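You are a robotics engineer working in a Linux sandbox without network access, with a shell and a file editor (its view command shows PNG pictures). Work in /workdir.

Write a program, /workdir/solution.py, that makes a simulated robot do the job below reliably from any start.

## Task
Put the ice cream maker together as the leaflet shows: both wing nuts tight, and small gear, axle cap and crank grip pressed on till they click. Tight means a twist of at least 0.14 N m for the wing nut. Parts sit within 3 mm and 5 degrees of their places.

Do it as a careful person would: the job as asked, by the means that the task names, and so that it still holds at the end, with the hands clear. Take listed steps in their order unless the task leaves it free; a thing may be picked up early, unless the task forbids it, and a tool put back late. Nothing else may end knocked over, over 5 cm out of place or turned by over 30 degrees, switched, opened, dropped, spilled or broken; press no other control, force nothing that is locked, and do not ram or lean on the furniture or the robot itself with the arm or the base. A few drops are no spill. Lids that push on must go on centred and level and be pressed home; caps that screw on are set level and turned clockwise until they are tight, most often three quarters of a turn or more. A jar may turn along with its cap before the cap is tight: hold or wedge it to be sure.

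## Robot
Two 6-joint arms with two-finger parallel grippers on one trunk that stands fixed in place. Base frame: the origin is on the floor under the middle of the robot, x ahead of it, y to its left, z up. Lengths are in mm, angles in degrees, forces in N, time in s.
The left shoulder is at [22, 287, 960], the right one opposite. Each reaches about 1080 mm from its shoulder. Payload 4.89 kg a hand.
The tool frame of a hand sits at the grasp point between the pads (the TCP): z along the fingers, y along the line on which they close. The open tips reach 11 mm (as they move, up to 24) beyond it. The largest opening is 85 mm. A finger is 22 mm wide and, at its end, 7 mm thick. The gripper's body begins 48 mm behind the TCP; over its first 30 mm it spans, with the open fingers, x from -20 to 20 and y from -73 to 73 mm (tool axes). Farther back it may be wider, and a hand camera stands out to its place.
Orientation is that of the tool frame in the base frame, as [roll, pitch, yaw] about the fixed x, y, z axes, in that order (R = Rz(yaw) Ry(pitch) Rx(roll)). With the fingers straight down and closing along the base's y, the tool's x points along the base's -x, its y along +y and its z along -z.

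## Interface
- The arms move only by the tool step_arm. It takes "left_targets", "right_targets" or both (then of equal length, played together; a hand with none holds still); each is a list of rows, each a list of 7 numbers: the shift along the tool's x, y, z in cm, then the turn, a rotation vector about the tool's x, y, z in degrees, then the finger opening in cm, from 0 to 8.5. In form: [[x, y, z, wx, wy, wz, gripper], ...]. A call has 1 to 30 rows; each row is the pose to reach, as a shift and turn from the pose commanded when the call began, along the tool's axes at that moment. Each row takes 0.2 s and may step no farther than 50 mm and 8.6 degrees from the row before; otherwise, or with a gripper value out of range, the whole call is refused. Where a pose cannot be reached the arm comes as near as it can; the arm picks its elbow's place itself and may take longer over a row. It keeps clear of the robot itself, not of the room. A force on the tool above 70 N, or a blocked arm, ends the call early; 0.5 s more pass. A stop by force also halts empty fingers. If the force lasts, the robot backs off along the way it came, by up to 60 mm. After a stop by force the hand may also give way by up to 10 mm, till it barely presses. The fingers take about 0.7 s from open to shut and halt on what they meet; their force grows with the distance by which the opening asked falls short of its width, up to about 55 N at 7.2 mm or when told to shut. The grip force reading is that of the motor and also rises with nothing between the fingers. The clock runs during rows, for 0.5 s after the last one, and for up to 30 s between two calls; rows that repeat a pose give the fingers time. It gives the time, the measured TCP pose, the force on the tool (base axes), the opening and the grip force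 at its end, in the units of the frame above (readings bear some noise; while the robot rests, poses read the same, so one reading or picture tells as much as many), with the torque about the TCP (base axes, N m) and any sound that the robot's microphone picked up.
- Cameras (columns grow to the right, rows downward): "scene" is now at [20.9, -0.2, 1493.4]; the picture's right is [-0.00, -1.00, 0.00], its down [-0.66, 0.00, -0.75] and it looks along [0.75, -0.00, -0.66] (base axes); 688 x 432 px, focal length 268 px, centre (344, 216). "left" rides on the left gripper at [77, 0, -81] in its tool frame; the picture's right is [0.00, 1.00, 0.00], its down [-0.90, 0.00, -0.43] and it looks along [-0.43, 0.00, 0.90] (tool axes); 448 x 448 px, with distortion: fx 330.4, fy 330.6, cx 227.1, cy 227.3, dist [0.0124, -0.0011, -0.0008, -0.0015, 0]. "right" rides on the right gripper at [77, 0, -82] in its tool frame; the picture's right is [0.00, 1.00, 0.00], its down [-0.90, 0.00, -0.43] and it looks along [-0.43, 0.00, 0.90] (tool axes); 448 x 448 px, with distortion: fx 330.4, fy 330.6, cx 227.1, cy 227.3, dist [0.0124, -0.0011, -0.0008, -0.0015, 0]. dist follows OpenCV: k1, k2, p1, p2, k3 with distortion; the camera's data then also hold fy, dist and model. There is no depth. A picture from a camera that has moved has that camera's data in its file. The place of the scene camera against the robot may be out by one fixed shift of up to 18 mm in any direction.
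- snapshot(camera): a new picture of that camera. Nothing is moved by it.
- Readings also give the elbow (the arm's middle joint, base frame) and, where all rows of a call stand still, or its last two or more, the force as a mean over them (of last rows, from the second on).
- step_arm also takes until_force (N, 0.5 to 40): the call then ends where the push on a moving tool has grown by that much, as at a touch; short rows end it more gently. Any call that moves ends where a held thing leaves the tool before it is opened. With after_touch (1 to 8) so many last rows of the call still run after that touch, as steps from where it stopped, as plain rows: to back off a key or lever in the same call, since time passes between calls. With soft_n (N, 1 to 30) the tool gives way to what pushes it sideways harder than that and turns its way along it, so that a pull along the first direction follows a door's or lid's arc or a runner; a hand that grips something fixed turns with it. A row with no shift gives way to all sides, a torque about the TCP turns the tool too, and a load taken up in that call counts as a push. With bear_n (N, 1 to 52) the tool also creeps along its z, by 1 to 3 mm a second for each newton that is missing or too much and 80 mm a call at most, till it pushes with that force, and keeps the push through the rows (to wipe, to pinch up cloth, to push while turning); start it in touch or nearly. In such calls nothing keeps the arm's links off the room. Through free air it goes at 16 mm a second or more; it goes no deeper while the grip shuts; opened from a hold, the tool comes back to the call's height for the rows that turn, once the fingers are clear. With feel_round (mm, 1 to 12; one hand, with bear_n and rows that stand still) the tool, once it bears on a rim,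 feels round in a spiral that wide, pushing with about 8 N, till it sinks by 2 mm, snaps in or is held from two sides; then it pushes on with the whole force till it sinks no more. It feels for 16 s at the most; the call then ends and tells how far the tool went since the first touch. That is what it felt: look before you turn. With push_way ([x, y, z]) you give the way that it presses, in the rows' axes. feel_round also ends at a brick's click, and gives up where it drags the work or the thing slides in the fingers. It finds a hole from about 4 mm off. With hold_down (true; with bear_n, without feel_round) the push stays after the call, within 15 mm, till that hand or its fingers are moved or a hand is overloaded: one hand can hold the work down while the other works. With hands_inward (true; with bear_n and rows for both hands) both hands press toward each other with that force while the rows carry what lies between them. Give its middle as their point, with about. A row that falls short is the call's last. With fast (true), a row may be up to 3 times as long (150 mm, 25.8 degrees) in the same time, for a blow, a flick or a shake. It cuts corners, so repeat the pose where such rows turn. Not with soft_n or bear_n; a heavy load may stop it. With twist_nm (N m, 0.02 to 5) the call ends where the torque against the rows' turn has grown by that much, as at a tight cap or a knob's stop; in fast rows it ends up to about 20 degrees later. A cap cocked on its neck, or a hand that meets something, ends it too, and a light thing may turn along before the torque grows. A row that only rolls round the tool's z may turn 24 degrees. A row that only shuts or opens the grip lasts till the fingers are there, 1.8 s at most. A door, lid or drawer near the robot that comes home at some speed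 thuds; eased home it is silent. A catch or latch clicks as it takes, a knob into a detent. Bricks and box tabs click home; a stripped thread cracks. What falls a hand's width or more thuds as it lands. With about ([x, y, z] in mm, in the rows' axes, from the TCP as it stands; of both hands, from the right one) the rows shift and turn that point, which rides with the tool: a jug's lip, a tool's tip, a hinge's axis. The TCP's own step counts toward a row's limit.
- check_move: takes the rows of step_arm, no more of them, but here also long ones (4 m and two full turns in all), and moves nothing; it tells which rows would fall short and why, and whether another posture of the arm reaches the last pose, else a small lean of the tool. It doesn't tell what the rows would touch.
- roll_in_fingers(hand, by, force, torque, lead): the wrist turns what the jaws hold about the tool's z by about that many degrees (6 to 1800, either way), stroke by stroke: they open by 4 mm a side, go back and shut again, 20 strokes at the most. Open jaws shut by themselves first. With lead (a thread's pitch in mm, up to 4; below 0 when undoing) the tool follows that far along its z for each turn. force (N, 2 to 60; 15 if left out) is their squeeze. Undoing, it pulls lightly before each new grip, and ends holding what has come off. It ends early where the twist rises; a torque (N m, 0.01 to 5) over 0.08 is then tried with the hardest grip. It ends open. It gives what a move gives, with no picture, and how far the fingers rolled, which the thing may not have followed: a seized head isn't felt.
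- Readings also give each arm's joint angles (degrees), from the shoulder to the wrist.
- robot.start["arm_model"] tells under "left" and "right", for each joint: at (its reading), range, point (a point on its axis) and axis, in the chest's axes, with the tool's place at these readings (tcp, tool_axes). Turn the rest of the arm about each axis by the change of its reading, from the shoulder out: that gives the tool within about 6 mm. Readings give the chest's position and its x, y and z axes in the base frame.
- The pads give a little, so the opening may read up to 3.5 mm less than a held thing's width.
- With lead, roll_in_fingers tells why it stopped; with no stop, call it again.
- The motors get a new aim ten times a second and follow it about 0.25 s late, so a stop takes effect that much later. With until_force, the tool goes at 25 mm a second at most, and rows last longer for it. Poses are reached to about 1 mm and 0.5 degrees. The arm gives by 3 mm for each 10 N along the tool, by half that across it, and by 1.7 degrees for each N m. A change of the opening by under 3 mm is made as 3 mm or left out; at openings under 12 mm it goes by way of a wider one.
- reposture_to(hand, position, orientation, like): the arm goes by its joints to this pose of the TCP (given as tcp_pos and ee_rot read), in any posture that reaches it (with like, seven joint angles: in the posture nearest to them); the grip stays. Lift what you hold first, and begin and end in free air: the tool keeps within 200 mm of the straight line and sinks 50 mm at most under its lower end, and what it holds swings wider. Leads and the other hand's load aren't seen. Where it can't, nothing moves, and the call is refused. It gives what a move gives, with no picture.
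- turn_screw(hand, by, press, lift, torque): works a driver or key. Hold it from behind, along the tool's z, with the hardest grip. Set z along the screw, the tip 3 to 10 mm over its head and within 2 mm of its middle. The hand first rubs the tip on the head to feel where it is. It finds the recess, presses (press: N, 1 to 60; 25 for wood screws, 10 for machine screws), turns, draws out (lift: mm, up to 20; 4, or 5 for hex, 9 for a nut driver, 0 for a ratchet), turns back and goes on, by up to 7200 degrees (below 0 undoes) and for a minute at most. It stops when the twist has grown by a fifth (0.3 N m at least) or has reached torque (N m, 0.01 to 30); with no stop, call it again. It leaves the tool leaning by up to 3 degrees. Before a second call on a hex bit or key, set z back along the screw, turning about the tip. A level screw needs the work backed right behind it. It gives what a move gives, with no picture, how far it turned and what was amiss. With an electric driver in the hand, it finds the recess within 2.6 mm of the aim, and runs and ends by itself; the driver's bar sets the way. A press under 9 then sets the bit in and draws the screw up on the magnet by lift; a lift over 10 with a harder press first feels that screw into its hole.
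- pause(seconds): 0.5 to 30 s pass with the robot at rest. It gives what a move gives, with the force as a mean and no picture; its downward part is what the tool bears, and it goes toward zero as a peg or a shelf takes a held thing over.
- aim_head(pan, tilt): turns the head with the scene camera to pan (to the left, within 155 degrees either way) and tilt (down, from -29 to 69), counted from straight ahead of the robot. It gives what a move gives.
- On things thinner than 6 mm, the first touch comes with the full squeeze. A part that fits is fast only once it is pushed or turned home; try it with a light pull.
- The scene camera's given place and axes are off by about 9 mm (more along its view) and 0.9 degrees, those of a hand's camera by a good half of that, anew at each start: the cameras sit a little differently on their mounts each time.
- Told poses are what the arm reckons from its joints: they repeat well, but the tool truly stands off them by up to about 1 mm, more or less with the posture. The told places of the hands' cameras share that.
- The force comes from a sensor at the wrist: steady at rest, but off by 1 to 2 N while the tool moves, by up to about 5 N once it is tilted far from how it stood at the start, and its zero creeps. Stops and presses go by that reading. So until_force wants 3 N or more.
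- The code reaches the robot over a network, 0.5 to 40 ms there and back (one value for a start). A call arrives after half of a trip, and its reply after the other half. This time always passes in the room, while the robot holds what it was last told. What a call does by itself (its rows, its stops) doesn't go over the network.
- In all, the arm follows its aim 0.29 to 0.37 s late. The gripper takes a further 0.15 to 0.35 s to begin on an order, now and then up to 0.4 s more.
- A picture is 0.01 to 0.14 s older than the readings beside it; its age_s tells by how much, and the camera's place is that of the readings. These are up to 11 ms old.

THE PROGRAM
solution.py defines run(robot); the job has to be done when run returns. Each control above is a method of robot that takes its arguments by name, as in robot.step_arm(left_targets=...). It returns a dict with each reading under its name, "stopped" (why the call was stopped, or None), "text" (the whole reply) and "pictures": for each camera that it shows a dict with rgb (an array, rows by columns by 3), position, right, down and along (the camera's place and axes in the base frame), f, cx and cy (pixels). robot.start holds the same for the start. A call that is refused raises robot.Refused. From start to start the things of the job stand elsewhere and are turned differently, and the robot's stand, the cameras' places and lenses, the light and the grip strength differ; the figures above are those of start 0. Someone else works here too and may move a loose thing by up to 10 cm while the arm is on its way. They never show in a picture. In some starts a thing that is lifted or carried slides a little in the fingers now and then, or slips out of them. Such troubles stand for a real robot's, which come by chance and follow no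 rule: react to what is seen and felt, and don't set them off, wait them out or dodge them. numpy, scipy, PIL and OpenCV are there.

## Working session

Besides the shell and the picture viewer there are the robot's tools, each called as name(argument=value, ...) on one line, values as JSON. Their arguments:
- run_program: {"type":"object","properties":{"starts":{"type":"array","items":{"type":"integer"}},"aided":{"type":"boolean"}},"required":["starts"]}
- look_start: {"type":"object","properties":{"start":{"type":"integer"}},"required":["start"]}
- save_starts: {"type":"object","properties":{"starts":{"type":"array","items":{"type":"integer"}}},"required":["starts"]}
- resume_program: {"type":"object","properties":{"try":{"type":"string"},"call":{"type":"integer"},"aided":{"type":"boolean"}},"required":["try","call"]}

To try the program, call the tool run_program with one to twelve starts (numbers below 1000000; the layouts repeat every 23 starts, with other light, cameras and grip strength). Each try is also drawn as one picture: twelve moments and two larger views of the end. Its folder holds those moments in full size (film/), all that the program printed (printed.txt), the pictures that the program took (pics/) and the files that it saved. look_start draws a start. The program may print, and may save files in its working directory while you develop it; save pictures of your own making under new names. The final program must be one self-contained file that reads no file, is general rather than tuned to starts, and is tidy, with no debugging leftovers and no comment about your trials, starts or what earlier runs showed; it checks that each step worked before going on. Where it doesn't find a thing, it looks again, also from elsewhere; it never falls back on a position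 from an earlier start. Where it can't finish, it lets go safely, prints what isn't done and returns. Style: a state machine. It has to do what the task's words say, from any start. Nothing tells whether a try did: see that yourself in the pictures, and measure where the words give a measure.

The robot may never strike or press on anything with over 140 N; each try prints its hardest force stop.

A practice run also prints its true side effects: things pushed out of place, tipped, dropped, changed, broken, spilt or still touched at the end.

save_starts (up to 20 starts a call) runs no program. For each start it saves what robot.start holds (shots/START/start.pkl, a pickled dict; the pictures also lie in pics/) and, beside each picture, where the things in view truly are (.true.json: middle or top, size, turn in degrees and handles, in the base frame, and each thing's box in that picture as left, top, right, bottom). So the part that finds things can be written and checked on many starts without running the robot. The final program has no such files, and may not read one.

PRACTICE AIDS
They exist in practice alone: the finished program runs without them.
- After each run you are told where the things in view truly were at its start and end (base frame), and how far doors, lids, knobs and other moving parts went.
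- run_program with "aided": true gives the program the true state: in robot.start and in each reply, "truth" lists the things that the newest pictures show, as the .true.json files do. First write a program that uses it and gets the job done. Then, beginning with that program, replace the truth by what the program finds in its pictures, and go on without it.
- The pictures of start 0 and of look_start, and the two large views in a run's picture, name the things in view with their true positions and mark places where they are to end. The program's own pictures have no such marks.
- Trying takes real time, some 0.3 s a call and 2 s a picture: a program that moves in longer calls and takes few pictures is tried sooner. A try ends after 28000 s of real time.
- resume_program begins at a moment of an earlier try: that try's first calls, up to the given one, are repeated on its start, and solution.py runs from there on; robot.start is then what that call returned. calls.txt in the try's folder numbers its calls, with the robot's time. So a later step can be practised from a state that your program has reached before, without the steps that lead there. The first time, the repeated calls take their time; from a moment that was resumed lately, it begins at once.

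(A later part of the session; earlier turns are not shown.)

```bash
cd /workdir && cat src/40_finding.py
```

```text
# ---------------------------------------------------------------- finding things

BOARD_TOP, CELL = 759.0, 2.0
SURE, FOUND = 0.66, 0.5  # merits of a fit, from its edges and colours
SEEN, GLIMPSED = 0.28, 0.2  # agreements of its edges alone
FAINT = ('can', 'dasher')  # bare steel shows few edges
PLAY = {'dasher': (1, 4), 'nut': (1, 10), 'gear': (0.05, 5), 'wheel': (0.3, 2), 'grip': (1, 1)}  # lean, spin


class Relief:
    """The heights of the table and of what stands on it, on a grid about the board."""

    def __init__(self, corner, heights):
        self.corner, self.heights = corner, heights

    def cells(self, points):
        cells = np.rint((np.asarray(points)[..., :2] - self.corner) / CELL).astype(int)
        return tuple(np.clip(cells[..., k], 0, self.heights.shape[k] - 1) for k in (0, 1))

    def under(self, points):
        return self.heights[self.cells(points)]

    def with_points(self, *clouds):
        heights = self.heights.copy()
        for points in clouds:
            np.maximum.at(heights, self.cells(points), points[:, 2].astype(np.float32))
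        return Relief(self.corner, heights)

    def grown(self, margin):
        disc = cv2.getStructuringElement(cv2.MORPH_ELLIPSE, (2 * round(margin / CELL) + 1,) * 2)
        return Relief(self.corner, cv2.dilate(self.heights, disc))


def bare_ground(board):
    """The relief of the table with the board and its holders; it begins at the table's near edge."""
    table = np.full((int(590 / CELL), int(1400 / CELL)), board[2, 3] - BOARD_HEIGHT, np.float32)
    return Relief(board[:2, 3] - (190, 700), table).with_points(apply(board, lattice((149, 419, 0), 1)),
                                                                apply(board, HOLDERS.skin()))


def spot_board(view):
    """Roughly where the board's middle lies in a head picture, and how much of the mat shows there."""
    x, y = np.meshgrid(np.arange(400, 1250, 10.0), np.arange(-800, 800, 10.0), indexing='ij')
    ground = np.stack([x, y, np.full(x.shape, BOARD_TOP)], -1)
    colours = np.maximum(view.sample(view.project(ground)[0]), 0) + 10
    red, green, blue = np.moveaxis(np.log(colours / (view.rgb.mean((0, 1)) + 10)), -1, 0)
    mat = ((green - red > 0.05) & (green - blue < 0.2)).astype(np.float32)
    inner, outer = (cv2.boxFilter(mat, -1, size, normalize=False) for size in ((83, 29), (91, 37)))
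    best = np.unravel_index(np.argmax(2 * inner - outer), mat.shape)
    return ground[best], inner[best] / (83 * 29)


def sort_colours(view, board):
    """For each known colour, how likely each pixel has it; the mat in the picture sets the balance."""
    logs = np.log(view.smooth + 8)
    pixels = view.project(apply(board, lattice((130, 400, 0), 10)))[0]
    samples = look_up(logs, pixels[None])[0, view.inside(pixels)]
    green = samples[:, 1] - samples[:, 0] - abs(samples[:, 1] - samples[:, 2] - 0.15) / 2
    if len(samples) > 30:
        samples = samples[(green > np.percentile(green, 80) - 0.1) & (green < np.percentile(green, 80) + 0.05)]
        logs = logs - np.median(samples, axis=0)
    else:
        logs = logs - np.median(logs, axis=(0, 1)) + COLOURS['wood'][0] @ np.array([[1, 0, 0], [0, 0, 1], [1, 1, 1]])
    tones = (logs @ np.array([[1, 0, 0], [-1, -1, 1], [0, 1, 0]])).astype(np.float32)
    odds = {name: (1 + np.sum(((tones - np.float32(middle)) / np.float32(spread)) ** 2, axis=-1) / 5) ** -4
            / np.float32(np.prod(spread)) for name, (middle, spread) in COLOURS.items()}
    total = sum(odds.values()) + 0.2
    return {name: (255 * chance / total).astype(np.uint8) for name, chance in odds.items()}


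def likeness(view, kind):
    return sum(view.colours[name].astype(np.float32) for name in kind.colours) / 255


def in_sight(view, points):
    seen = view.inside(view.project(points)[0])
    seen[seen] = ~view.hidden(points[seen], view.blockers)
    return seen


def cover(kind, pose, views, shifts):
    """How much of a part would show its colours after each of many small shifts."""
    points = apply(pose, kind.shape.middle + 0.88 * (kind.shape.skin(36) - kind.shape.middle))
    total, seen = np.zeros(len(shifts)), 10
    for view in views:
        shown = points[in_sight(view, points)]
        if len(shown):
            pixels = view.project(shown[:, None] + shifts)[0]
            total = total + sum(look_up(view.colours[name], pixels).sum(axis=0) for name in kind.colours) / 255
            seen += len(shown)
    return total / seen


def hints(kind, views, ground, relief, centre, reach, count):
    """The spots about a centre that look most like a kind of part."""
    x, y = np.meshgrid(*(middle + np.arange(-r, r, CELL) for middle, r in zip(centre, reach)), indexing='ij')
    grid = np.stack([x, y, 0 * x], -1)
    grid[..., 2] = cv2.blur(ground.under(grid), (5, 5)) + kind.level
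    colour, corners, seen = np.zeros((3, *x.shape), np.float32)
    for view in views:
        pixels, coarse = view.project(grid)[0], grid[::4, ::4]
        sight = in_sight(view, coarse.reshape(-1, 3)).reshape(coarse.shape[:2]).repeat(4, 0).repeat(4, 1)
        sight = sight[:len(x), :len(x[0])] * view.inside(pixels)
        xx, xy, yy = np.moveaxis(cv2.GaussianBlur(view.lines, (0, 0), 6), -1, 0)
        corners += sight * look_up(np.minimum(xx + yy - np.hypot(xx - yy, 2 * xy), 0.2), pixels)
        colour += sight * look_up(likeness(view, kind), pixels)
        seen += sight
    free = (cv2.dilate(relief.under(grid) - ground.under(grid), np.ones((5, 5))) < 1) & (x > ground.corner[0] + 4)
    colour, corners, size = colour / (seen + 0.3), corners / (seen + 0.3), kind.shape.radius / CELL
    inner, outer = (cv2.GaussianBlur(colour, (0, 0), share * size) for share in (0.45, 1.2))
    score = (inner - 0.7 * outer) * cv2.GaussianBlur(corners * free, (0, 0), 0.45 * size) * free
    spots, least = [], 0.15 * score.max()
    while len(spots) < count and score.max() > least:
        spots.append(grid[np.unravel_index(np.argmax(score), score.shape)])
        score[np.linalg.norm(grid - spots[-1], axis=-1) < 1.1 * kind.shape.radius] = 0
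    return spots


def headings(kind, rest, step):
    """A rest of a kind of part under all headings that look different."""
    period = kind.period if abs(rest[2, 2]) > 0.99 else 360
    return [turn(UP, yaw) @ rest for yaw in np.linspace(0, period, max(round(period / step), 1), endpoint=False)]


def resting(shape, rotation, spot, level):
    """The pose of a turned shape with its middle over a spot and its lowest point on a level."""
    middle = rotation @ shape.skin(200).mean(axis=0)
    return frame((spot[0] - middle[0], spot[1] - middle[1], level - (shape.vertices @ rotation[2]).min()), rotation)


def facing_views(views, spot, radius):
    """The four nearest views that show a thing of some radius at a spot."""
    shown = [view for view in views if in_sight(view, spot + lattice((1, 1, 0), 1) * max(8, radius / 3)).mean() > 0.4]
    return sorted(shown, key=lambda view: np.linalg.norm(view.eye - spot))[:4]


def merit(kind, pose, views):
    marked = agreement(kind.mark, pose, views) if kind.mark else 0
    return agreement(kind.shape, pose, views) + 0.4 * (cover(kind, pose, views, np.zeros((1, 3)))[0] + marked)


def even_level(shape, pose, ground):
    """The height of the ground under a part if that is even enough for it to lie flat, else None."""
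    skin = apply(pose, shape.skin(300))
    middle = skin.mean(axis=0)
    level = ground.under(middle + 1.1 * (skin - middle)).max()
    foot = skin[skin[:, 2] < skin[:, 2].min() + 3]
    support = middle + 0.4 * (foot - middle) if np.linalg.norm(foot.mean(axis=0)[:2] - middle[:2]) < 3 else skin
    return level if ground.under(support).min() > level - 1 else None


def topples(shape, pose, ground):
    """Whether a part lacks the support to stay in a pose."""
    points = apply(pose, np.vstack([shape.skin(300), shape.vertices]))
    feet = points[points[:, 2] < ground.grown(4).under(points) + 4] - points[:300].mean(axis=0)
    return (feet[:, :2] @ circle(1, 72).T).min(axis=0, initial=99).max() > 8


def settle_on(kind, pose, views, ground):
    """Fits a loose part's pose to the edges, and gives its merit; on even ground it keeps to its rest."""
    shape = kind.shape
    level, reaches = even_level(shape, pose, ground), (8, 6, 4, 3, 2, 2) if shape.radius > 60 else (5, 4, 3, 2, 2)
    if level is None:
        pose = fit(shape, pose, views, (6, 6, 4, *[500 / shape.radius] * 3), reaches[:2] + reaches)
    else:
        turns = (0.2, 0.2, 10) if abs(pose[2, 2]) > 0.99 else (10, 1, 10)
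        pose = shifted(pose, UP * (level - apply(pose, shape.vertices)[:, 2].min()))
        pose = fit(shape, pose, views, (6, 6, 0.2, *turns), reaches, axes=turn(UP, heading(pose[:3, 2])))
    return merit(kind, pose, views) - 0.2 * topples(shape, pose, ground), pose


def match(kind, spot, views, ground):
    """The merit and the pose of the best fit of a kind of part near a spot."""
    shape = kind.shape
    around = lattice((shape.radius, shape.radius, 0), CELL) * 0.8
    heights = ground.under(spot + around)
    low = max(heights.min(), spot[2] - kind.level - 14)
    rise = np.clip(heights.max() - low, 0, 17)
    slope = np.linalg.lstsq(around, np.clip(heights - low, 0, rise), rcond=None)[0]
    leans = [np.eye(3)] + [swing(UP, UP - 1.3 * slope)] * bool(np.linalg.norm(slope) > 0.05)
    reach = np.clip(0.4 * shape.radius, 6, 30)
    shifts = np.vstack([lattice((reach, reach, 0), max(reach / 9, 1.2)) + UP * lift
                        for lift in np.linspace(0, rise, int(rise / 3) + 1)])
    guesses = []
    for rest, lean in itertools.product(kind.rests, leans):
        tries = []
        for rotation in headings(kind, rest, np.clip(240 / shape.radius, 4, 15)):
            pose = resting(shape, lean @ rotation, spot, low)
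            scores = slide(shape, pose, views, shifts) + 0.5 * cover(kind, pose, views, shifts)
            tries.append((scores.max(), shifted(pose, shifts[np.argmax(scores)])))
        guesses += [pose for _, pose in sorted(tries, key=first, reverse=True)[:2 + 4 // len(kind.rests)]]
    best = max((settle_on(kind, pose, views, ground) for pose in guesses), key=first)
    if kind.period == 360:
        twins = [best[1] @ frame(rotation=turn(UP, angle)) for angle in (64, 116, 180, 244, 296)]
        best = max([best, *(settle_on(kind, pose, views, ground) for pose in twins)], key=first)
    if best[0] < 0.45 or even_level(shape, best[1], ground) is not None:
        return best
    for size in (220, 150):
        jolts = [turned(best[1], turn((*axis, spin), size / shape.radius), apply(best[1], shape.middle))
                 for axis, spin in zip(circle(1, 8), (0.4, -0.4) * 4)]
        best = max([best, *(settle_on(kind, pose, views, ground) for pose in jolts)], key=first)
    return best


def find_slab(shape, views, pose, most_turn):
    """A large, flat thing's pose from a rough one: its long edges give x and the heading, then its ends give y."""
    for reach, angles in (((110, 0, 0), np.arange(-most_turn, most_turn + 0.1, 0.5)), ((4, 120, 0), [0])):
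        shifts = lattice(reach, 1.5)
        slid = [(slide(shape, start, views, shifts, 120), start) for start in spun(pose, UP, angles, pose[:3, 3])]
        scores, start = max(slid, key=lambda pair: pair[0].max())
        pose = shifted(start, shifts[np.argmax(scores)])
    return fit(shape, pose, views, (5, 5, 0.3, 0.02, 0.02, 2), count=300)


class Thing:
    """A part: its pose if known, its pose in the tool's frame while held, its step once built in."""

    def __init__(self, kind):
        self.kind, self.shape, self.skin = kind, kind.shape, kind.shape.skin()
        self.pose, self.held, self.last_seen, self.failed_grasps = None, None, None, []
        self.step, self.fast, self.fallen = None, False, False

    def lose(self, spot):
        """Notes that the part has got away at a spot; from now on it may lie anyhow and on anything."""
        self.kind = self.kind._replace(rests=[*self.kind.rests, *self.kind.tumbles], tumbles=[])
        self.pose, self.held, self.step, self.fallen = None, None, None, True
        self.last_seen = spot if self.last_seen is None else self.last_seen

    @property
    def middle(self):
        return apply(self.pose, self.shape.middle)


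class Scene:
    """What is known of the table: the board, the things on it and the leaflet that stands behind."""

    def __init__(self, board):
        self.board, self.ground, self.leaflet = board, bare_ground(board), shifted(board, (215, 0, -BOARD_HEIGHT))
        self.things = [Thing(kind) for kind in [*KINDS.values(), KINDS['nut']]]
        self.tub, self.doubts = self.things[0], []

    def others(self, *but):
        return [thing for thing in self.things if thing.pose is not None and thing not in but]

    def missing(self):
        return [thing for thing in self.things if thing.pose is None and thing.held is None]

    def doubt(self, thing):
        """Counts a part as lost, and whatever is found in its place as suspect."""
        self.doubts.append(thing.middle)
        thing.lose(thing.middle)

    def relief(self, *but):
        return self.ground.with_points(*[apply(thing.pose, thing.skin) for thing in self.others(*but)])

    def prepare(self, views, *but):
        """Sorts the views' colours and tells them what may hide the given things."""
        for view in views:
            view.colours = view.colours or sort_colours(view, self.board)
            view.blockers = [*view.hand, (HOLDERS, self.board), (LEAFLET, self.leaflet),
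                             *[(thing.shape, thing.pose) for thing in self.others(*but)]]

    def grounds(self, thing):
        """What a loose part may be lying on."""
        return [self.ground, self.relief(thing)] if thing.fallen else [self.ground]

    def matches(self, thing, views, centre, reach):
        """The merits and poses of the fits that show both the edges and the colours of a kind of part."""
        kind, taken = thing.kind, self.relief().with_points(apply(self.leaflet, LEAFLET.skin(40000)))
        for ground in self.grounds(thing):
            spots = hints(kind, views, ground, taken, centre, reach, 5 if kind.shape.radius < 30 else 2)
            if kind.name == 'dasher':
                spots.append(apply(self.board, DASHER_STAND) + UP * kind.level)
            for spot in spots:
                if facing := facing_views(views, spot, kind.shape.radius):
                    score, pose = match(kind, spot, facing, ground)
                    edges = agreement(kind.shape, pose, facing)
                    if thing.fallen: log('  offer', kind.name, score, edges, spot.round(), show(pose)); note('offer', facing, [(kind.shape, pose)])  #DEV
                    suspect = any(np.linalg.norm(lead - apply(pose, kind.shape.middle)) < 25 for lead in self.doubts)
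                    if SEEN * thing.fallen < edges < score - 0.06:
                        yield score - suspect * (SURE - FOUND), pose, kind.name

    def search(self, views, centre, reach, least):
        """Looks for the missing things, large ones first; the best fits over a least merit have the first choice."""
        for large in (True, False, False):
            self.prepare(views)
            missing = [thing for thing in self.missing() if (thing.shape.radius > 30) == large]
            samples = {thing.kind.name: thing for thing in sorted(missing, key=lambda thing: thing.fallen)}
            offers = [offer for thing in samples.values() for offer in self.matches(thing, views, centre, reach)]
            for score, pose, name in sorted(offers, key=first, reverse=True):
                middle, hollow = apply(pose, KINDS[name].shape.middle), ('tub', 'can') * samples[name].fallen
                taken = any(np.linalg.norm(t.middle - middle) < 16 for t in self.others() if t.kind.name not in hollow)
                takers = [thing for thing in missing if thing.kind.name == name and thing.pose is None]
                if takers and not taken and score > least:
                    takers[0].pose = pose
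                    log('found', name, round(score, 2), describe(takers[0]))  #DEV

    def built(self, name):
        """The tub, or the part of a name that is in the machine; None if it is not."""
        return next((t for t in self.things if t.kind.name == name and (t.step or t is self.tub)), None)

    def refit_board(self, views):
        """Brings the poses of the board and the leaflet up to date; the loose things on the board go along."""
        old, self.board = self.board, find_slab(BOARD, views, self.board, 10)
        leaflet = find_slab(LEAFLET, views, self.board @ frame((265, 0, -BOARD_HEIGHT)), 20)
        self.ground = bare_ground(self.board)
        self.leaflet = max(self.leaflet, leaflet, key=lambda pose: agreement(LEAFLET, pose, views))
        log('board', show(self.board), 'leaflet', show(leaflet), agreement(LEAFLET, leaflet, views))  #DEV
        for thing in self.others(self.tub):
            if not thing.step:
                thing.pose = self.board @ inverse(old) @ thing.pose

    def move_machine(self, pose):
        """Notes a new pose of the tub; all that is built in goes along."""
        old, self.tub.pose = self.tub.pose, upright(pose)
        for thing in self.things:
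            if thing.step:
                thing.pose = self.tub.pose @ inverse(old) @ thing.pose

    def refit_machine(self, views):
        """Brings the machine's pose up to date if the views show enough of it; tells whether it is there."""
        old, bridge = self.tub.pose, self.built('bridge')
        shape = FRAME if bridge else TUB
        self.prepare(views, self.tub, bridge)
        if sum(len(view.outline(shape, old, 400)[0]) for view in views) < 50:
            return True
        start = frame((*old[:2, 3], self.board[2, 3]), old[:3, :3])
        for shifts, most in ((lattice((12, 12, 0), 1), 15), (lattice((110, 110, 0), 3), 45)):
            score, pose = track(shape, start, views, (2, 2, 0.25, 0.02, 0.02, 2), shifts,
                                spun(start, UP, set(range(-most, most + 1, 5)) - {0}, start[:3, 3]))
            log('machine', round(score, 2), show(pose)); note('machine', views, [(shape, pose)])  #DEV
            if score > SEEN:
                break
        if score > GLIMPSED:
            self.move_machine(pose)
        return score > GLIMPSED

    def refit_held(self, thing, view):
        """Refits a part in the hand. One picture hardly tells its distance, so a slip is taken to be upright."""
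        self.prepare([view])
        old, jaws, pinch = view.tool @ thing.held, view.tool[:3, 1], apply(view.tool, (0, 0, 18))
        across = unit(np.cross(jaws, apply(old, thing.shape.middle) - view.eye))
        away, pivot = np.cross(across, jaws), apply(inverse(old), pinch)
        score, pose = track(thing.shape, old, [view], (0.5, 0.3, 0.02, 0.4, 0.6, 0.6), np.outer(range(-9, 10), across),
                            spun(old, jaws, (-24, -16, -8, 8, 16, 24), pinch), (0.17, 0.3),
                            axes=np.c_[across, jaws, away], pivot=pivot)
        slip, level = apply(pose, pivot) - pinch, away * (1, 1, 0)
        share = np.clip(abs(slip @ across) - 2, 0, 1) * (thing.kind.name != 'can')
        pose = shifted(pose, -share * away * (level @ slip) / (level @ level + 0.05))
        log('held', score, 'slip', slip @ np.c_[across, jaws, away], 'moved', apply(pose, pivot) - pinch, rotvec(pose[:3, :3] @ old[:3, :3].T) @ view.tool[:3, :3], show(pose)); note('held', [view], [(thing.shape, pose)]); truth(thing)  #DEV
        if score > GLIMPSED:
            thing.held = inverse(view.tool) @ pose
        view.hand.append((thing.shape, pose))
        return score

    def refit_part(self, thing, views):
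        """Corrects the pose of a part of the machine that has some play; the bridge has none against the tub."""
        self.prepare(views, thing)
        lean, spin = PLAY.get(thing.kind.name, (0.05, 0.5))
        pose = fit(thing.shape, thing.pose, views, (0.5, 0.5, 0.1, lean, lean, spin), count=300)
        score = agreement(thing.shape, pose, views)
        log('  base', thing.kind.name, score, show(inverse(self.tub.pose) @ pose)); note('base', views, [(thing.shape, pose)])  #DEV
        if score > SEEN and thing.kind.name == 'bridge':
            self.move_machine(pose @ inverse(BRIDGE_SEAT))
        elif score > SEEN:
            thing.pose = pose
```

```bash
cd /workdir && cat src/55_arms.py src/60_space.py src/80_handling.py
```

```text
# ---------------------------------------------------------------- the arms

UPPER_ARM, FOREARM, WRIST_SIDE, WRIST_LINK, HAND = 425.0, 392.0, 134.0, 100.0, 242.0
DOWNWARD = np.diag([-1.0, 1.0, -1.0])
WIDE_OPEN = 85.0
GIVE = np.array([0.15, 0.15, 0.3])  # mm for each N, along the tool's axes


def tool_axes(azimuth, lean):
    """Fingers that lean from straight down toward an azimuth, the camera behind them."""
    return turn(UP, azimuth) @ turn((0, 1, 0), -lean) @ DOWNWARD


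def blend(start, end, share):
    spin = Rotation.from_rotvec(share * rotvec(start[:3, :3].T @ end[:3, :3]), degrees=True)
    return frame(start[:3, 3] + share * (end[:3, 3] - start[:3, 3]), start[:3, :3] @ spin.as_matrix())


def gap(one, other):
    """The distance and the angle between two poses."""
    return (np.linalg.norm(one[:3, 3] - other[:3, 3]), np.linalg.norm(rotvec(one[:3, :3].T @ other[:3, :3])))


class Link:
    """The connection to the robot, with its newest readings and the sounds that it has heard."""

    def __init__(self, robot):
        self.robot, self.readings, self.sounds = robot, robot.start, []

    def step(self, **arguments):
        self.readings = self.listen(self.robot.step_arm(**arguments))
        trace(arguments, self.readings)  #DEV
        return self.readings['stopped']

    def snapshot(self, camera):
        return self.listen(self.robot.snapshot(camera=camera))['pictures'][camera]

    def listen(self, reply):
        self.sounds += [line for line in reply['text'].splitlines() if line.startswith('heard')]
        return reply

    def heard(self, sound):
        return any(sound in line for line in self.sounds)


class Arm:
    """One arm: its kinematics, its plain moves and its camera; aim is the pose last commanded."""

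    def __init__(self, link, name):
        self.link, self.name = link, name
        start = link.robot.start
        self.base = np.add(start['chest position'], start['arm_model'][name]['point'][0])
        self.side = np.sign(self.base[1])
        self.aim, self.opening = self.pose, min(self.width, WIDE_OPEN)
        self.mount = inverse(self.pose) @ told_pose(start['pictures'][name])
        self.correction = np.eye(4)

    def reading(self, key):
        return np.array(self.link.readings[f'{self.name}_{key}'], float)

    @property
    def pose(self):
        return frame(self.reading('tcp_pos'), Rotation.from_euler('xyz', self.reading('ee_rot'), True).as_matrix())

    @property
    def width(self):
        return float(self.reading('width'))

    def solve(self, poses):
        """Joint angles for tool poses (NaN out of reach), and the middles of the two wrist housings."""
        x, z, hub = poses[..., :3, 0], poses[..., :3, 2], poses[..., :3, 3] - HAND * poses[..., :3, 2] - self.base
        radius = np.maximum(np.hypot(hub[..., 0], hub[..., 1]), WRIST_SIDE)
        azimuth = np.arctan2(hub[..., 1], hub[..., 0]) + self.side * np.arcsin(WRIST_SIDE / radius)
        out = np.stack([np.cos(azimuth), np.sin(azimuth), 0 * azimuth], -1)
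        across = np.cross(UP, out)
        link = unit(np.cross(z, across))
        wrist = hub - WRIST_LINK * link
        far, high = dot(wrist, out), wrist[..., 2]
        bend = (far ** 2 + high ** 2 - UPPER_ARM ** 2 - FOREARM ** 2) / (2 * UPPER_ARM * FOREARM)
        elbow = np.arccos(np.where(abs(bend) <= 1, bend, np.nan))
        shoulder = np.arctan2(far, high) - np.arctan2(FOREARM * np.sin(elbow), UPPER_ARM + FOREARM * bend)
        angles = [-self.side * azimuth, shoulder, elbow,
                  shoulder + elbow + np.arctan2(link[..., 2], dot(link, out)),
                  np.pi / 2 + self.side * np.arcsin(np.clip(dot(z, across), -1, 1)),
                  self.side * np.arctan2(dot(np.cross(link, x), z), -dot(link, x))]
        housings = np.stack([wrist, wrist + self.side * WRIST_SIDE * across], -2) + self.base
        return np.degrees(np.stack(angles, -1)), housings

    def pose_at(self, angles):
        azimuth, shoulder, elbow, pitch, swivel, roll = np.radians(angles)
        out = np.array([np.cos(azimuth), -self.side * np.sin(azimuth), 0])
        across, rise = np.cross(UP, out), pitch - shoulder - elbow
        link = np.cos(rise) * out + np.sin(rise) * UP
        z = np.sin(swivel) * np.cross(across, link) - self.side * np.cos(swivel) * across
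        x = self.side * np.sin(roll) * np.cross(z, link) - np.cos(roll) * link
        place = (self.base - self.side * WRIST_SIDE * across + WRIST_LINK * link + HAND * z
                 + UPPER_ARM * (np.sin(shoulder) * out + np.cos(shoulder) * UP)
                 + FOREARM * (np.sin(shoulder + elbow) * out + np.cos(shoulder + elbow) * UP))
        return frame(place, np.c_[x, np.cross(z, x), z])

    def strain(self, poses):
        """How awkward poses are for the arm: 0 when easy, infinite when out of reach."""
        _, shoulder, elbow, pitch, swivel, roll = np.moveaxis(self.solve(poses)[0], -1, 0)
        fits = ((elbow > 13) & (elbow < 150) & (shoulder < 100) & (abs(pitch - 105) < 150)
                & (abs(swivel - 90) < 68) & (abs(roll) < 170))
        return np.where(fits, np.maximum(34 - elbow, 0) ** 2 / 300 + (roll / 250) ** 2, np.inf)

    def in_reach(self, pose):
        """A pose, drawn toward the shoulder as far as it takes to reach it."""
        inward = unit((self.base - pose[:3, 3]) * (1, 1, 0))
        poses = np.array([shifted(pose, inward * distance) for distance in range(0, 200, 3)])
        return poses[np.argmax(self.solve(poses)[0][:, 2] > 11)]

    def follow(self, poses, **options):
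        """Runs through poses, a row each, and tells why it was stopped, if it was."""
        while poses:
            count = 1
            while count < min(len(poses), 30) and gap(self.aim, poses[count])[1] < 135:
                count += 1
            steps = [inverse(self.aim) @ pose for pose in poses[:count]]
            stopped = self.rows([[*step[:3, 3], *rotvec(step[:3, :3])] for step in steps], **options)
            if stopped or gap(self.aim, poses[count - 1])[0] > 20:
                return stopped or 'out of reach'
            poses = poses[count:]
        return None

    def rows(self, steps, **options):
        """Runs through shifts and turns from the present aim, along the tool's axes."""
        targets = np.c_[steps, np.full(len(steps), self.opening)] / (10, 10, 10, 1, 1, 1, 10)
        stopped = self.link.step(**{f'{self.name}_targets': targets.tolist()}, **options)
        reached = not stopped and 'out of reach' not in self.link.readings['text']
        self.aim = self.aim @ nudged(np.eye(4), steps[-1], np.zeros(3)) if reached else self.pose
        return stopped

    def line(self, start, end, pace=45.0):
        distance, angle = gap(start, end)
        count = int(max(distance / pace, angle / 7.8)) + 1
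        return [blend(start, end, (k + 1) / count) for k in range(count)]

    def arc(self, start, end):
        """The poses along the way by the joints; none where an end is out of reach."""
        first, last = self.solve(np.array([start, end]))[0]
        if np.isnan(first + last).any():
            return None
        fine = [self.pose_at(angles) for angles in np.linspace(first, last, 13)]
        effort = np.cumsum([0] + [max(np.divide(gap(a, b), (44, 7.4))) + 1e-6 for a, b in zip(fine, fine[1:])])
        shares = np.interp(np.linspace(0, effort[-1], int(effort[-1]) + 2), effort, np.linspace(0, 1, 13))
        return [self.pose_at(first + share * (last - first)) for share in shares[1:]]

    def move(self, pose, pace=45.0, rest=1, **options):
        return self.follow(self.line(self.aim, pose, pace) + [pose] * rest, **options)

    def shift(self, shift, pace, **options):
        return self.move(self.in_reach(shifted(self.aim, shift)), pace, **options)

    def settle(self, pose):
        """Corrects the last bit of a move; the arm goes in whole millimetres."""
        error = (pose - self.pose)[:3, 3]
        if abs(error).max() > 0.7:
            self.move(shifted(self.aim, error.round()))

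    def creep(self, pose, pace, force):
        """Moves till the tool touches, and tells how far it stays short; an early touch is tried again."""
        for limit in (force, force + 3):
            if not self.move(pose, pace, until_force=limit) or gap(self.pose, pose)[0] < 4:
                break
        return gap(self.pose, pose)[0]

    def peck(self, aside, lift, depth, force):
        """Lifts the tool, steps aside and lowers it till it touches, to a depth under its present place."""
        here = shifted(self.aim, UP * (self.pose - self.aim)[2, 3])
        raised, over, low = (shifted(here, shift) for shift in (UP * lift, aside + UP * lift, aside - UP * depth))
        way = self.line(self.aim, raised, 4) * bool(lift) + self.line(raised, over, 4) * bool(np.any(aside))
        return self.follow(way + self.line(over, low, 2.5) + [low], until_force=force)

    def bear(self, force):
        """Moves by as much as the arm gives when the force on the tool changes by so much."""
        return self.rows([[*(force @ self.pose[:3, :3]) * -GIVE, 0, 0, 0]] * 2)

    def roll(self, angle, pace, **options):
        """Sets the opening, then turns about the fingers' axis."""
        angles = np.linspace(0, angle, int(abs(angle) / pace) + 2)
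        return self.rows([[0, 0, 0, 0, 0, roll] for roll in angles], **options)

    def grip(self, opening):
        self.opening = float(np.clip(opening, 0, WIDE_OPEN))
        self.rows([np.zeros(6)] * 2)

    def photograph(self):
        picture = self.link.snapshot(self.name)
        picture['n'] = (CALLS[0], self.name, self.width)  #DEV
        return View(picture, told_pose(picture) @ self.correction, self.pose, [(fingers(self.width), self.pose)])

    def watching(self, spot, distance, azimuth, lean):
        """The tool pose from which the camera looks at a spot; lean is that of its line of sight."""
        camera = turn(UP, azimuth) @ turn((0, 1, 0), -lean) @ np.array([[0, 1, 0], [1, 0, 0], [0, 0, -1]])
        return frame(spot - distance * camera[:, 2], camera) @ inverse(self.mount)
# ---------------------------------------------------------------- room for the hands

SPARE, READY, HOUSING = 11.0, 60.0, 64.0


def backed(tools, distance):
    """Tool poses drawn back along the fingers."""
    return tools @ frame((0, 0, -distance))


def finger_points(opening, length=33):
    tip = fingertip(opening)
    return np.array([(x, side * (opening / 2 + y), tip - back) for back in range(0, length, 8) for side in (-1, 1)
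                     for x in np.linspace(-11, 11, 5) for y in np.linspace(0, 13 if back else 7, 3)])


def body_points(opening):
    """Points on the linkage, the body and the camera of a hand."""
    links = [(x, side * y, z) for z in range(-20, -81, -15) for side in (-1, 1) for x in (-20, 0, 20)
             for y in np.linspace(opening / 2 * (z > -48),
                                  np.interp(z, (-65, -20), (62 + 0.13 * opening, opening / 2 + 25)), 4)]
    barrel = [(x, y, z) for z in range(-85, -250, -22) for x, y in circle(39, 12)]
    return np.vstack([links, barrel, lattice((30, 15, 15), 15) + (68, 0, -98)])


def clearance(relief, tools, points):
    """How high points that ride with the tool stay over a relief, for each of many tool poses."""
    gaps = [np.zeros(0)]
    for start in range(0, len(tools), 1000):
        some = tools[start:start + 1000]
        cloud = points @ some[:, :3, :3].transpose(0, 2, 1) + some[:, None, :3, 3]
        gaps.append((cloud[..., 2] - relief.under(cloud)).min(axis=1))
    return np.concatenate(gaps)


class Space:
    """The room that a relief leaves to the hands; the leaflet and all far from the board count as walls."""

    def __init__(self, relief, board, leaflet):
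        cells = np.moveaxis(np.indices((*relief.heights.shape, 1))[..., 0], 0, -1)
        points = CELL * cells + (*relief.corner, 0)
        (x, y, _), (behind, aside, _) = (np.moveaxis(apply(inverse(pose), points), -1, 0) for pose in (board, leaflet))
        walls = np.max([2.5 * (x - 340), 50 * (abs(y) > 500), (1.8 * behind + 10) * (abs(aside) < 215)], axis=0)
        walls = np.minimum(walls, 280) - BOARD_HEIGHT
        self.board = board
        self.relief = Relief(relief.corner, np.maximum(relief.heights, np.float32(board[2, 3] + walls)))
        self.tight, self.near, self.wide, self.roomy, self.far = map(self.relief.grown, (2, 6, 10, 22, 56))
        bare = (abs(self.relief.heights - board[2, 3]) < 1).astype(np.uint8)
        self.room = Relief(relief.corner, CELL * cv2.distanceTransform(bare, cv2.DIST_L2, 5))

    def wrist_gap(self, arm, tools):
        housings = np.nan_to_num(arm.solve(tools)[1])
        return (housings[..., 2] - self.far.under(housings)).min(axis=-1) - HOUSING

    def strain(self, arm, tools, lift):
        """The price for an arm of reaching tool poses from behind, and of rising from them."""
        poses = np.array([tools, backed(tools, READY), tools + (frame(UP * lift) - np.eye(4))])
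        return np.where(self.wrist_gap(arm, tools) > 0, arm.strain(poses).max(axis=0), np.inf)

    def crowding(self, tools, width, sink):
        """The price of how near a hand comes to things about tool poses; fingers may touch down sink too early."""
        fingers, body = finger_points(width + SPARE), body_points(width + SPARE)
        gaps = clearance(self.tight, tools, np.vstack([fingers, finger_points(width, 1)]))
        prices = 0.4 * np.clip(1 - gaps / 2, 0, 1) + 3 * np.maximum(1 - gaps, 0) / sink
        prices[gaps <= 1 - sink] = np.inf
        checks = [(self.wide, body, 0, 3, 12), (self.near, fingers, 0, -999, 1), (self.near, fingers, READY / 2, 1, 5),
                  (self.near, fingers, READY, 1, 5), (self.wide, body, READY, 4, 12)]
        for relief, points, back, least, ample in checks:
            alive = np.isfinite(prices)
            gaps = clearance(relief, backed(tools[alive], back), points)
            prices[alive] += np.where(gaps > least, 0.4 * np.clip(1 - gaps / ample, 0, 1), np.inf)
        return prices

    def passable(self, arm, tools, points):
        """Which tool poses leave enough room for free travel."""
        return (clearance(self.roomy, tools, points) > 14) & (self.wrist_gap(arm, tools) > 5)

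    def shown(self, spots, eyes):
        """For each eye, the share of the spots that it can see."""
        rays = unit(eyes[:, None] - spots)[:, :, None] * np.arange(14, 220, 3)[:, None] + spots[:, None]
        return np.all(rays[..., 2] > self.relief.under(rays), axis=2).mean(axis=1)

    def free_spots(self, count):
        """Spots on the mat with room around them, well apart."""
        spots = apply(self.board, lattice((150, 420, 0), 6))
        score, chosen = np.minimum(self.room.under(spots), 85) - abs(spots[:, 1]) / 30, []
        for _ in range(count):
            chosen.append(spots[np.argmax(score)])
            score[np.linalg.norm(spots - chosen[-1], axis=1) < 110] = -np.inf
        return chosen
# ---------------------------------------------------------------- moving among the things

# Views of half the board: the spot against the board's middle, the distance, the azimuth and the lean.
SURVEY = [(35, 10, 340, -15, 44), (75, 90, 370, -55, 28), (-85, 110, 350, -10, 15), (85, 260, 380, 5, 36),
          (-85, 290, 360, 45, 18), (55, 400, 360, -40, 25), (-55, 410, 350, -5, 12)]
LIFTS = (0, 20, 40, 65, 90, 120, 150, 190, 240)


class Trouble(Exception):
    """Something did not go as planned; onward is the state to go on with, if that is not the usual one."""

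    def __init__(self, message, onward=None):
        super().__init__(message)
        self.onward = onward


class Crew:
    """Both arms at the table: they travel clear of things and of each other, and find places to look from."""

    def __init__(self, robot):
        self.link = Link(robot)
        self.arms = [Arm(self.link, name) for name in ('left', 'right')]
        self.scene = None

    def space(self, *but):
        return Space(self.scene.relief(*but), self.scene.board, self.scene.leaflet)

    def other(self, arm):
        return self.arms[arm is self.arms[0]]

    def airspace(self):
        """The room for free travel; while something is missing, it may stand anywhere."""
        relief = self.scene.relief()
        if missing := self.scene.missing():
            height = max(np.ptp(thing.shape.vertices[:, 2]) for thing in missing) + 5
            relief = relief.with_points(apply(self.scene.board, lattice((200, 470, 0), CELL) + UP * height))
        return Space(relief, self.scene.board, self.scene.leaflet)

    def route(self, arm, goal, opening):
        """The lowest clear way to a goal: straight up, over by the joints, straight down."""
        space, start = self.airspace(), arm.aim
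        loads = [apply(thing.held, thing.shape.skin(200)) for thing in self.scene.things if thing.held is not None]
        hand = [part(width) for part in (finger_points, body_points) for width in (arm.width, opening)]
        points, ends = np.vstack(hand + loads), []
        for pose in (start, goal):
            raised = np.array([arm.in_reach(shifted(pose, UP * lift)) for lift in LIFTS])
            clear = np.flatnonzero(space.passable(arm, raised, points))
            ends.append([(LIFTS[k], raised[1:k + 1], raised[k]) for k in clear])
        for (_, up, high), (_, down, over) in sorted(itertools.product(*ends), key=lambda two: two[0][0] + two[1][0]):
            arc = arm.arc(high, over)
            if arc and space.passable(arm, np.array(arc), points).all():
                rise, fall = ([pose for a, b in zip(way, way[1:]) for pose in arm.line(a, b)]
                              for way in ([start, *up], [*down[::-1], goal]))
                return rise, arc, fall
        raise Trouble('there is no clear way')

    def travel(self, arm, goal, opening=None):
        """Takes a hand to a pose, and changes its opening on the way; the other hand makes room."""
        self.park(self.other(arm))
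        self.go(arm, goal, opening)

    def go(self, arm, goal, opening):
        rise, arc, fall = self.route(arm, goal, arm.width if opening is None else opening)
        stopped = arm.follow(rise)
        arm.opening = arm.opening if opening is None else opening
        stopped = stopped or arm.follow(arc + arc[-1:] * bool(fall) + fall + [goal] * 2)
        if max(gap(arm.pose, goal)) > 2:
            arm.aim = arm.pose
        if stopped and 'left the tool' in stopped:
            raise Trouble('the part has slipped out of the hand')
        if stopped or gap(arm.pose, goal)[0] > 12:
            raise Trouble('the move was cut short')

    def park(self, *arms):
        for arm in arms:
            place = frame((520, 500 * arm.side, 1030), DOWNWARD)
            if gap(arm.pose, place)[0] > 40:
                self.go(arm, place, None)

    def survey(self, arm, shift):
        """Pictures of an arm's half of the board."""
        views = []
        for x, y, distance, azimuth, lean in SURVEY:
            spot = self.scene.board[:3, 3] + (x + shift, arm.side * (y + shift), 0)
            self.travel(arm, arm.in_reach(arm.watching(spot, distance, arm.side * (azimuth + shift), lean)), WIDE_OPEN)
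            views.append(arm.photograph())
        return views

    def views_of(self, spot, radius, count, *but, arm=None, best_lean=34):
        """Pictures of a spot from several sides, as near as a thing of that radius allows."""
        arm = arm or min(self.arms, key=lambda arm: np.linalg.norm(arm.base - spot))
        choices = np.array(list(itertools.product((0, 35, 80, 150), range(-120, 121, 20), (10, 22, 34, 46, 58))))
        tools = np.array([arm.watching(spot, 175 + 1.3 * radius + more, heading(spot - arm.base) + azimuth, lean)
                          for more, azimuth, lean in choices])
        eyes = (tools @ arm.mount)[:, :3, 3]
        points = np.vstack([finger_points(WIDE_OPEN), body_points(WIDE_OPEN)])
        shown = self.space(*but).shown(spot + lattice((1, 1, 0), 1) * min(0.6 * radius, 20), eyes)
        prices = arm.strain(tools) + choices[:, 0] / 70 + abs(choices[:, 2] - best_lean) / 30 + 4 * (1 - shown)
        prices[~self.airspace().passable(arm, tools, points)] = np.inf
        views = []
        while len(views) < count and np.isfinite(prices.min()):
            best = np.argmin(prices + abs(arm.solve(tools)[0][:, 5] - arm.solve(arm.pose)[0][5]) / 150)
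            self.travel(arm, tools[best], WIDE_OPEN)
            views.append(arm.photograph())
            apart = np.degrees(np.arccos(np.clip(unit(eyes - spot) @ unit(eyes[best] - spot), -1, 1)))
            prices += 4 * np.maximum(1 - apart / 42, 0)
        return views
```

```bash
cd /workdir && cat src/20_shapes.py && cat dev/ed.py dev/t_drop.py dev/98_stress.py dev/replay.py && ls runs | tail -30
```

```text
# ---------------------------------------------------------------- the shapes of things
# Each stands as in the finished machine, its origin at its foot; the studs lie along y.

STUD_Y, AXLE_X, PIN_X = 73.5, 57.0, 31.0
BOARD_HEIGHT, DASHER_STAND = 9.0, (-65, 170, 0)
WING = [(5.6, 0.6), (11.9, 3.9), (16.4, 12.2), (15.5, 15.8), (12.9, 17.9), (8, 15.2), (4.8, 8.6)]


def tube(outside, bore, count=24):
    return lathe(outside + [(bore, outside[-1][1]), (bore, outside[0][1])], closed=True, count=count)


def post(radius, low, high, at=(0, 0)):
    return lathe([(radius, low), (radius, high - 1), (radius - 1, high)], at, count=16)


def cog(count, root, tip, widths, phase=0.0):
    flank = np.c_[np.linspace(root, tip, 3), widths]
    tooth = np.vstack([flank * (1, -1), flank[::-1]])
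    return prism(np.vstack([tooth @ turn(UP, phase + 360 * k / count)[:2, :2].T for k in range(count)]), 0, 10)


def both_ends(*solids):
    return [*solids, *[placed(solid, frame(rotation=turn(UP, 180))) for solid in solids]]


def fingertip(width):
    """How far the fingers reach beyond the tool's point at an opening."""
    return 24 - 13 * ((width - 10) / 75) ** 2


def fingers(width):
    inner, tip = width / 2 - 0.6, fingertip(width) + 0.6
    side = [(inner, tip), (inner, -48), (max(inner + 36, 57), -48), (inner + 26, tip - 42), (inner + 15, tip - 38),
            (inner + 14.5, tip - 8), (inner + 8.5, tip)]
    edgewise = np.array([[0, 0, 1], [1, 0, 0], [0, 1, 0]])
    return Shape(*both_ends(placed(prism(side, -11.8, 11.8, (inner + 7, -20)), frame(rotation=edgewise))))


def pad(inner, outer):
    """A slab of a wide-open finger's pad, in the tool's frame."""
    corner = np.array([5.75, 5.3]) + circle(5.25, 16)[:5]
    face = np.vstack([(11, -26.9), corner, corner[::-1] * (-1, 1), (-11, -26.9)])
    return placed(prism(face, inner, outer), frame(rotation=turn((1, 0, 0), 90)))


PADS = Shape(*both_ends(pad(42.7, 44), pad(44, 49.3)))
PAD_BACKS = Shape(*both_ends(box((-7, 7), (44.2, 58), (-26.8, 2)), box((-10, 8.5), (44.2, 75), (-40, -26.7))))
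BOARD = Shape(box((-150, 150), (-420, 420), (-BOARD_HEIGHT, -0.05)), box((-142, 142), (-412, 412), (-0.05, 0)))
LEAFLET = Shape(placed(box((0, 1), (-210, 210), (0, 297)), frame(UP * 4.5, turn((0, 1, 0), 29.3))))
HOLDERS = Shape(*[box((x - 12, x + 12), (y - 5.2, y + 5.2), (0, 8)) for x, y in ((50, -185), (50, -275), (107, -230))],
                *[box((-65 + a, -65 + 3.4 * a), (y - 5, y + 5), (0, 40)) for a in (-2.5, 2.5) for y in (138, 202)],
                rod(9, 0, 4, (-65, 170)), rod(4.8, 0, 9, (-30, 280)))
TUB = Shape(lathe([(71.6, 0), (78, 79), (69, 79), (63.5, 12)], count=48), tube([(47.5, 12), (47.5, 20)], 44.5, 48),
            *both_ends(box((-26.7, 26.7), (66.6, 82.3), (102.6, 107.5)), rod(3, 107.5, 130, (0, STUD_Y)),
                       box((-11, 11), (68, 81), (79, 102.6))))
CAN = Shape(lathe([(42.3, 0), (42.6, 77), (39.9, 78.2), (41.3, 2)], count=48), tube([(8.3, 2), (8.3, 8)], 5.5))
DASHER = Shape(post(4.8, 0, 121), *[box((-2, 2), (-36.5, 36.5), z) for z in ((5, 14), (29.5, 38), (53, 61.5))],
               *both_ends(box((-2, 2), (28.5, 36.5), (5, 61.5))))
COVER = Shape(tube([(40, 0), (40, 5.3), (44.3, 5.3), (44.3, 7.1), (11.7, 11.5), (11.7, 21.5)], 5, 48))
BRIDGE = Shape(prism([(-14, -87.7), (14, -87.7), (14, -20), (64.8, -12.5), (69.8, -7.8), (69.8, 7.8), (64.8, 12.5),
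                      (14, 20), (14, 87.7), (-14, 87.7)], 0, 8.7, (0, 0)),
               *both_ends(box((14, 26.7), (63, 87.7), (0, 8.7)), box((-26.7, -14), (63, 87.7), (0, 8.7)),
                          rod(3.3, 0, 8.7, (0, STUD_Y))),
               rod(8.2, 0, 8.7), post(4.7, 8.7, 39, (AXLE_X, 0)))
NUT = Shape(tube([(7, 0), (7, 8.4)], 3, 16),
            *both_ends(placed(prism(WING, -1.35, 1.35), frame(rotation=turn((1, 0, 0), 90)))))
BUSH = Shape(tube([(8, 0), (8, 7), (12, 7), (12, 17)], 5.1))
SPACER = Shape(tube([(12, 0), (12, 9)], 5.2))
GEAR = Shape(cog(10, 11.35, 17.75, (2.2, 2.1, 0.8)), rod(5, 0, 10))
WHEEL = Shape(cog(28, 38.4, 44.7, (2.73, 2.14, 0.75), 180 / 28), rod(5, 0, 10),
              *[rod(6.7, 0, 10, at) for at in circle(24, 6)[1:]], post(3.9, 10, 30, (PIN_X, 0)))
CAP = Shape(lathe([(9.1, 0), (9.1, 12.5), (5.5, 15.5)]), rod(4.9, 0, 10))
GRIP = Shape(lathe([(8.5, 0), (7.8, 8), (10.7, 21), (11.3, 27), (9.5, 33), (4.5, 36)]), rod(4, 0, 10))

# The tub with the bridge on its studs.
BRIDGE_SEAT = frame(UP * 108)
FRAME = Shape((TUB.vertices, TUB.faces), placed((BRIDGE.vertices, BRIDGE.faces), BRIDGE_SEAT))

# Details that tell a part from the same one turned round, or that show well on a faint one.
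CAN_MARK = Shape(lathe([(42.6, 77), (39.9, 78.2), (41.2, 77)], closed=True, count=48))
BRIDGE_MARK = Shape(post(4.7, 8.7, 39, (AXLE_X, 0)))
WHEEL_MARK = Shape(post(3.9, 10, 30, (PIN_X, 0)), rod(6.7, 9.9, 10, (-24, 0)))
def sub(path, old, new, count=1):
    path='/workdir/src/'+path; s=open(path).read()
    assert s.count(old)>=1, (path, old)
    open(path,'w').write(s.replace(old,new,count))
def between(path, a, b, new):
    path='/workdir/src/'+path; s=open(path).read(); i=s.index(a); j=s.index(b,i) if b else len(s)
    open(path,'w').write(s[:i]+new+s[j:])
"""t_drop.py SEED N: plans for parts dropped at random places."""
exec(open('/workdir/dev/ns.py').read()); exec(open('/workdir/dev/data.py').read())
cv2.setNumThreads(1)
class R: start=pickle.load(open('/workdir/shots/0/start.pkl','rb'))
L=Link(R); arms=[Arm(L,h) for h in('left','right')]
def case(seed):
    rng=np.random.default_rng(seed); i,k=int(rng.integers(23)),seed%12
    board,poses=pickle.load(open(RUNS[i]+'/scene.pkl','rb')); scene=Scene(board)
    for t,p in zip(scene.things,poses): t.pose=p
    if scene.tub.pose[0,0]<0: scene.tub.pose=scene.tub.pose@frame(rotation=turn(UP,180))
    for st in STEPS[:k+1]:
        th=[t for t in scene.things if t.kind.name==st.name and not t.step][0]
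        if st is not STEPS[k]: th.pose=scene.tub.pose@frame(st.seat); th.step=st
    rel=scene.relief(th); p0=th.middle; th.lose(p0)
    for _ in range(500):
        spot=p0+rng.uniform(0,.8)*(scene.tub.pose[:3,3]-p0)+rng.normal(0,45,3); rests=th.kind.rests
        rot=turn(UP,rng.uniform(0,360))@rests[rng.integers(len(rests))]; pose=resting(th.shape,rot,spot,0)
        h=rel.under(apply(pose,th.skin))
        if np.ptp(h)<1 and h.max()<761 and -180<spot[0]-board[0,3]<205 and abs(spot[1]-board[1,3])<480: break
    th.pose=shifted(pose,UP*h.max()); seat=scene.tub.pose@frame(st.seat)@frame(UP*st.proud)
    goals=alike(seat,0 if st.name=='nut' else th.kind.period); lift=max(HOVER,st.gates[0][1]+8)-st.seat[2]-st.proud+15
    return i,st,th,scene,goals,lift
if __name__=='__main__':
  for seed in range(int(sys.argv[1]),int(sys.argv[1])+int(sys.argv[2])):
    i,st,th,scene,goals,lift=case(seed); t0=time.time(); hop=plan_hop(Space(scene.relief(th),scene.board,scene.leaflet),arms,th,goals,lift)
    print(seed,i,st.name,'price %.1f'%hop.price,'w',hop.width,'abs',th.middle.round(),'rel',(th.middle-scene.tub.pose[:3,3])[:2].round(),'tilt %.0f'%tilt_of(th.pose),'%.0fs'%(time.time()-t0),flush=True)
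MOST_SETBACKS = 9  #DEV
_go, _rng = Crew.go, []  #DEV
def go(self, arm, goal, opening):  #DEV
    if not _rng: _rng.append(np.random.default_rng(int(abs(self.scene.board[:2, 3]).sum() * 1000)))  #DEV
    load = [t for t in self.scene.things if t.held is not None]  #DEV
    if load and gap(arm.aim, goal)[0] > 60 and _rng[0].random() < 0.33:  #DEV
        way = sum(self.route(arm, goal, arm.width), []) + [goal]; k = _rng[0].integers(1, len(way) + 1)  #DEV
        arm.follow(way[:k]); arm.grip(arm.width + 12); arm.grip(0); log('INJECT', load[0].kind.name, k, len(way), (arm.pose @ load[0].held - self.scene.tub.pose)[:3, 3])  #DEV
        raise Trouble('test drop')  #DEV
    _go(self, arm, goal, opening)  #DEV
Crew.go = go  #DEV
"""exec after setting sys.argv=['x',RUN]: scene_at(n_built), views_of_notes(range)"""
exec(open('/workdir/dev/notes.py').read())
import re
def nums(l): return np.array(re.findall(r'-?\d+\.?\d*',l),float)
def scene_at(n):
    L=open(run+'/log.txt').read().splitlines(); b=nums([l for l in L if l.startswith('board')][0])
    scene=Scene(frame(b[:3],turn(UP,b[4]))); scene.leaflet=frame(b[5:8],turn(UP,b[9])); m=nums([l for l in L if l.startswith('machine')][0])
    scene.tub.pose=frame(m[1:4],turn(UP,m[5]))
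    for st in STEPS[:n]:
        t=next(t for t in scene.things if t.kind.name==st.name and not t.step); t.step=st; t.pose=scene.tub.pose@frame(st.seat)
    return scene
def views_in(ks):
    got={vw[0][0]:vw for k in ks for vw in N[k][2]}
    return [view_of(*got[c]) for c in sorted(got)]
031_start215
031_start218
031_start219
031_start222
032_start223
032_start224
032_start225
032_start226
032_start228
032_start232
032_start233
032_start236
032_start238
032_start241
032_start242
032_start245
033_start223
034_start223
035_start246
035_start247
035_start248
035_start249
035_start250
035_start251
035_start252
035_start253
035_start254
035_start255
035_start256
035_start257
```

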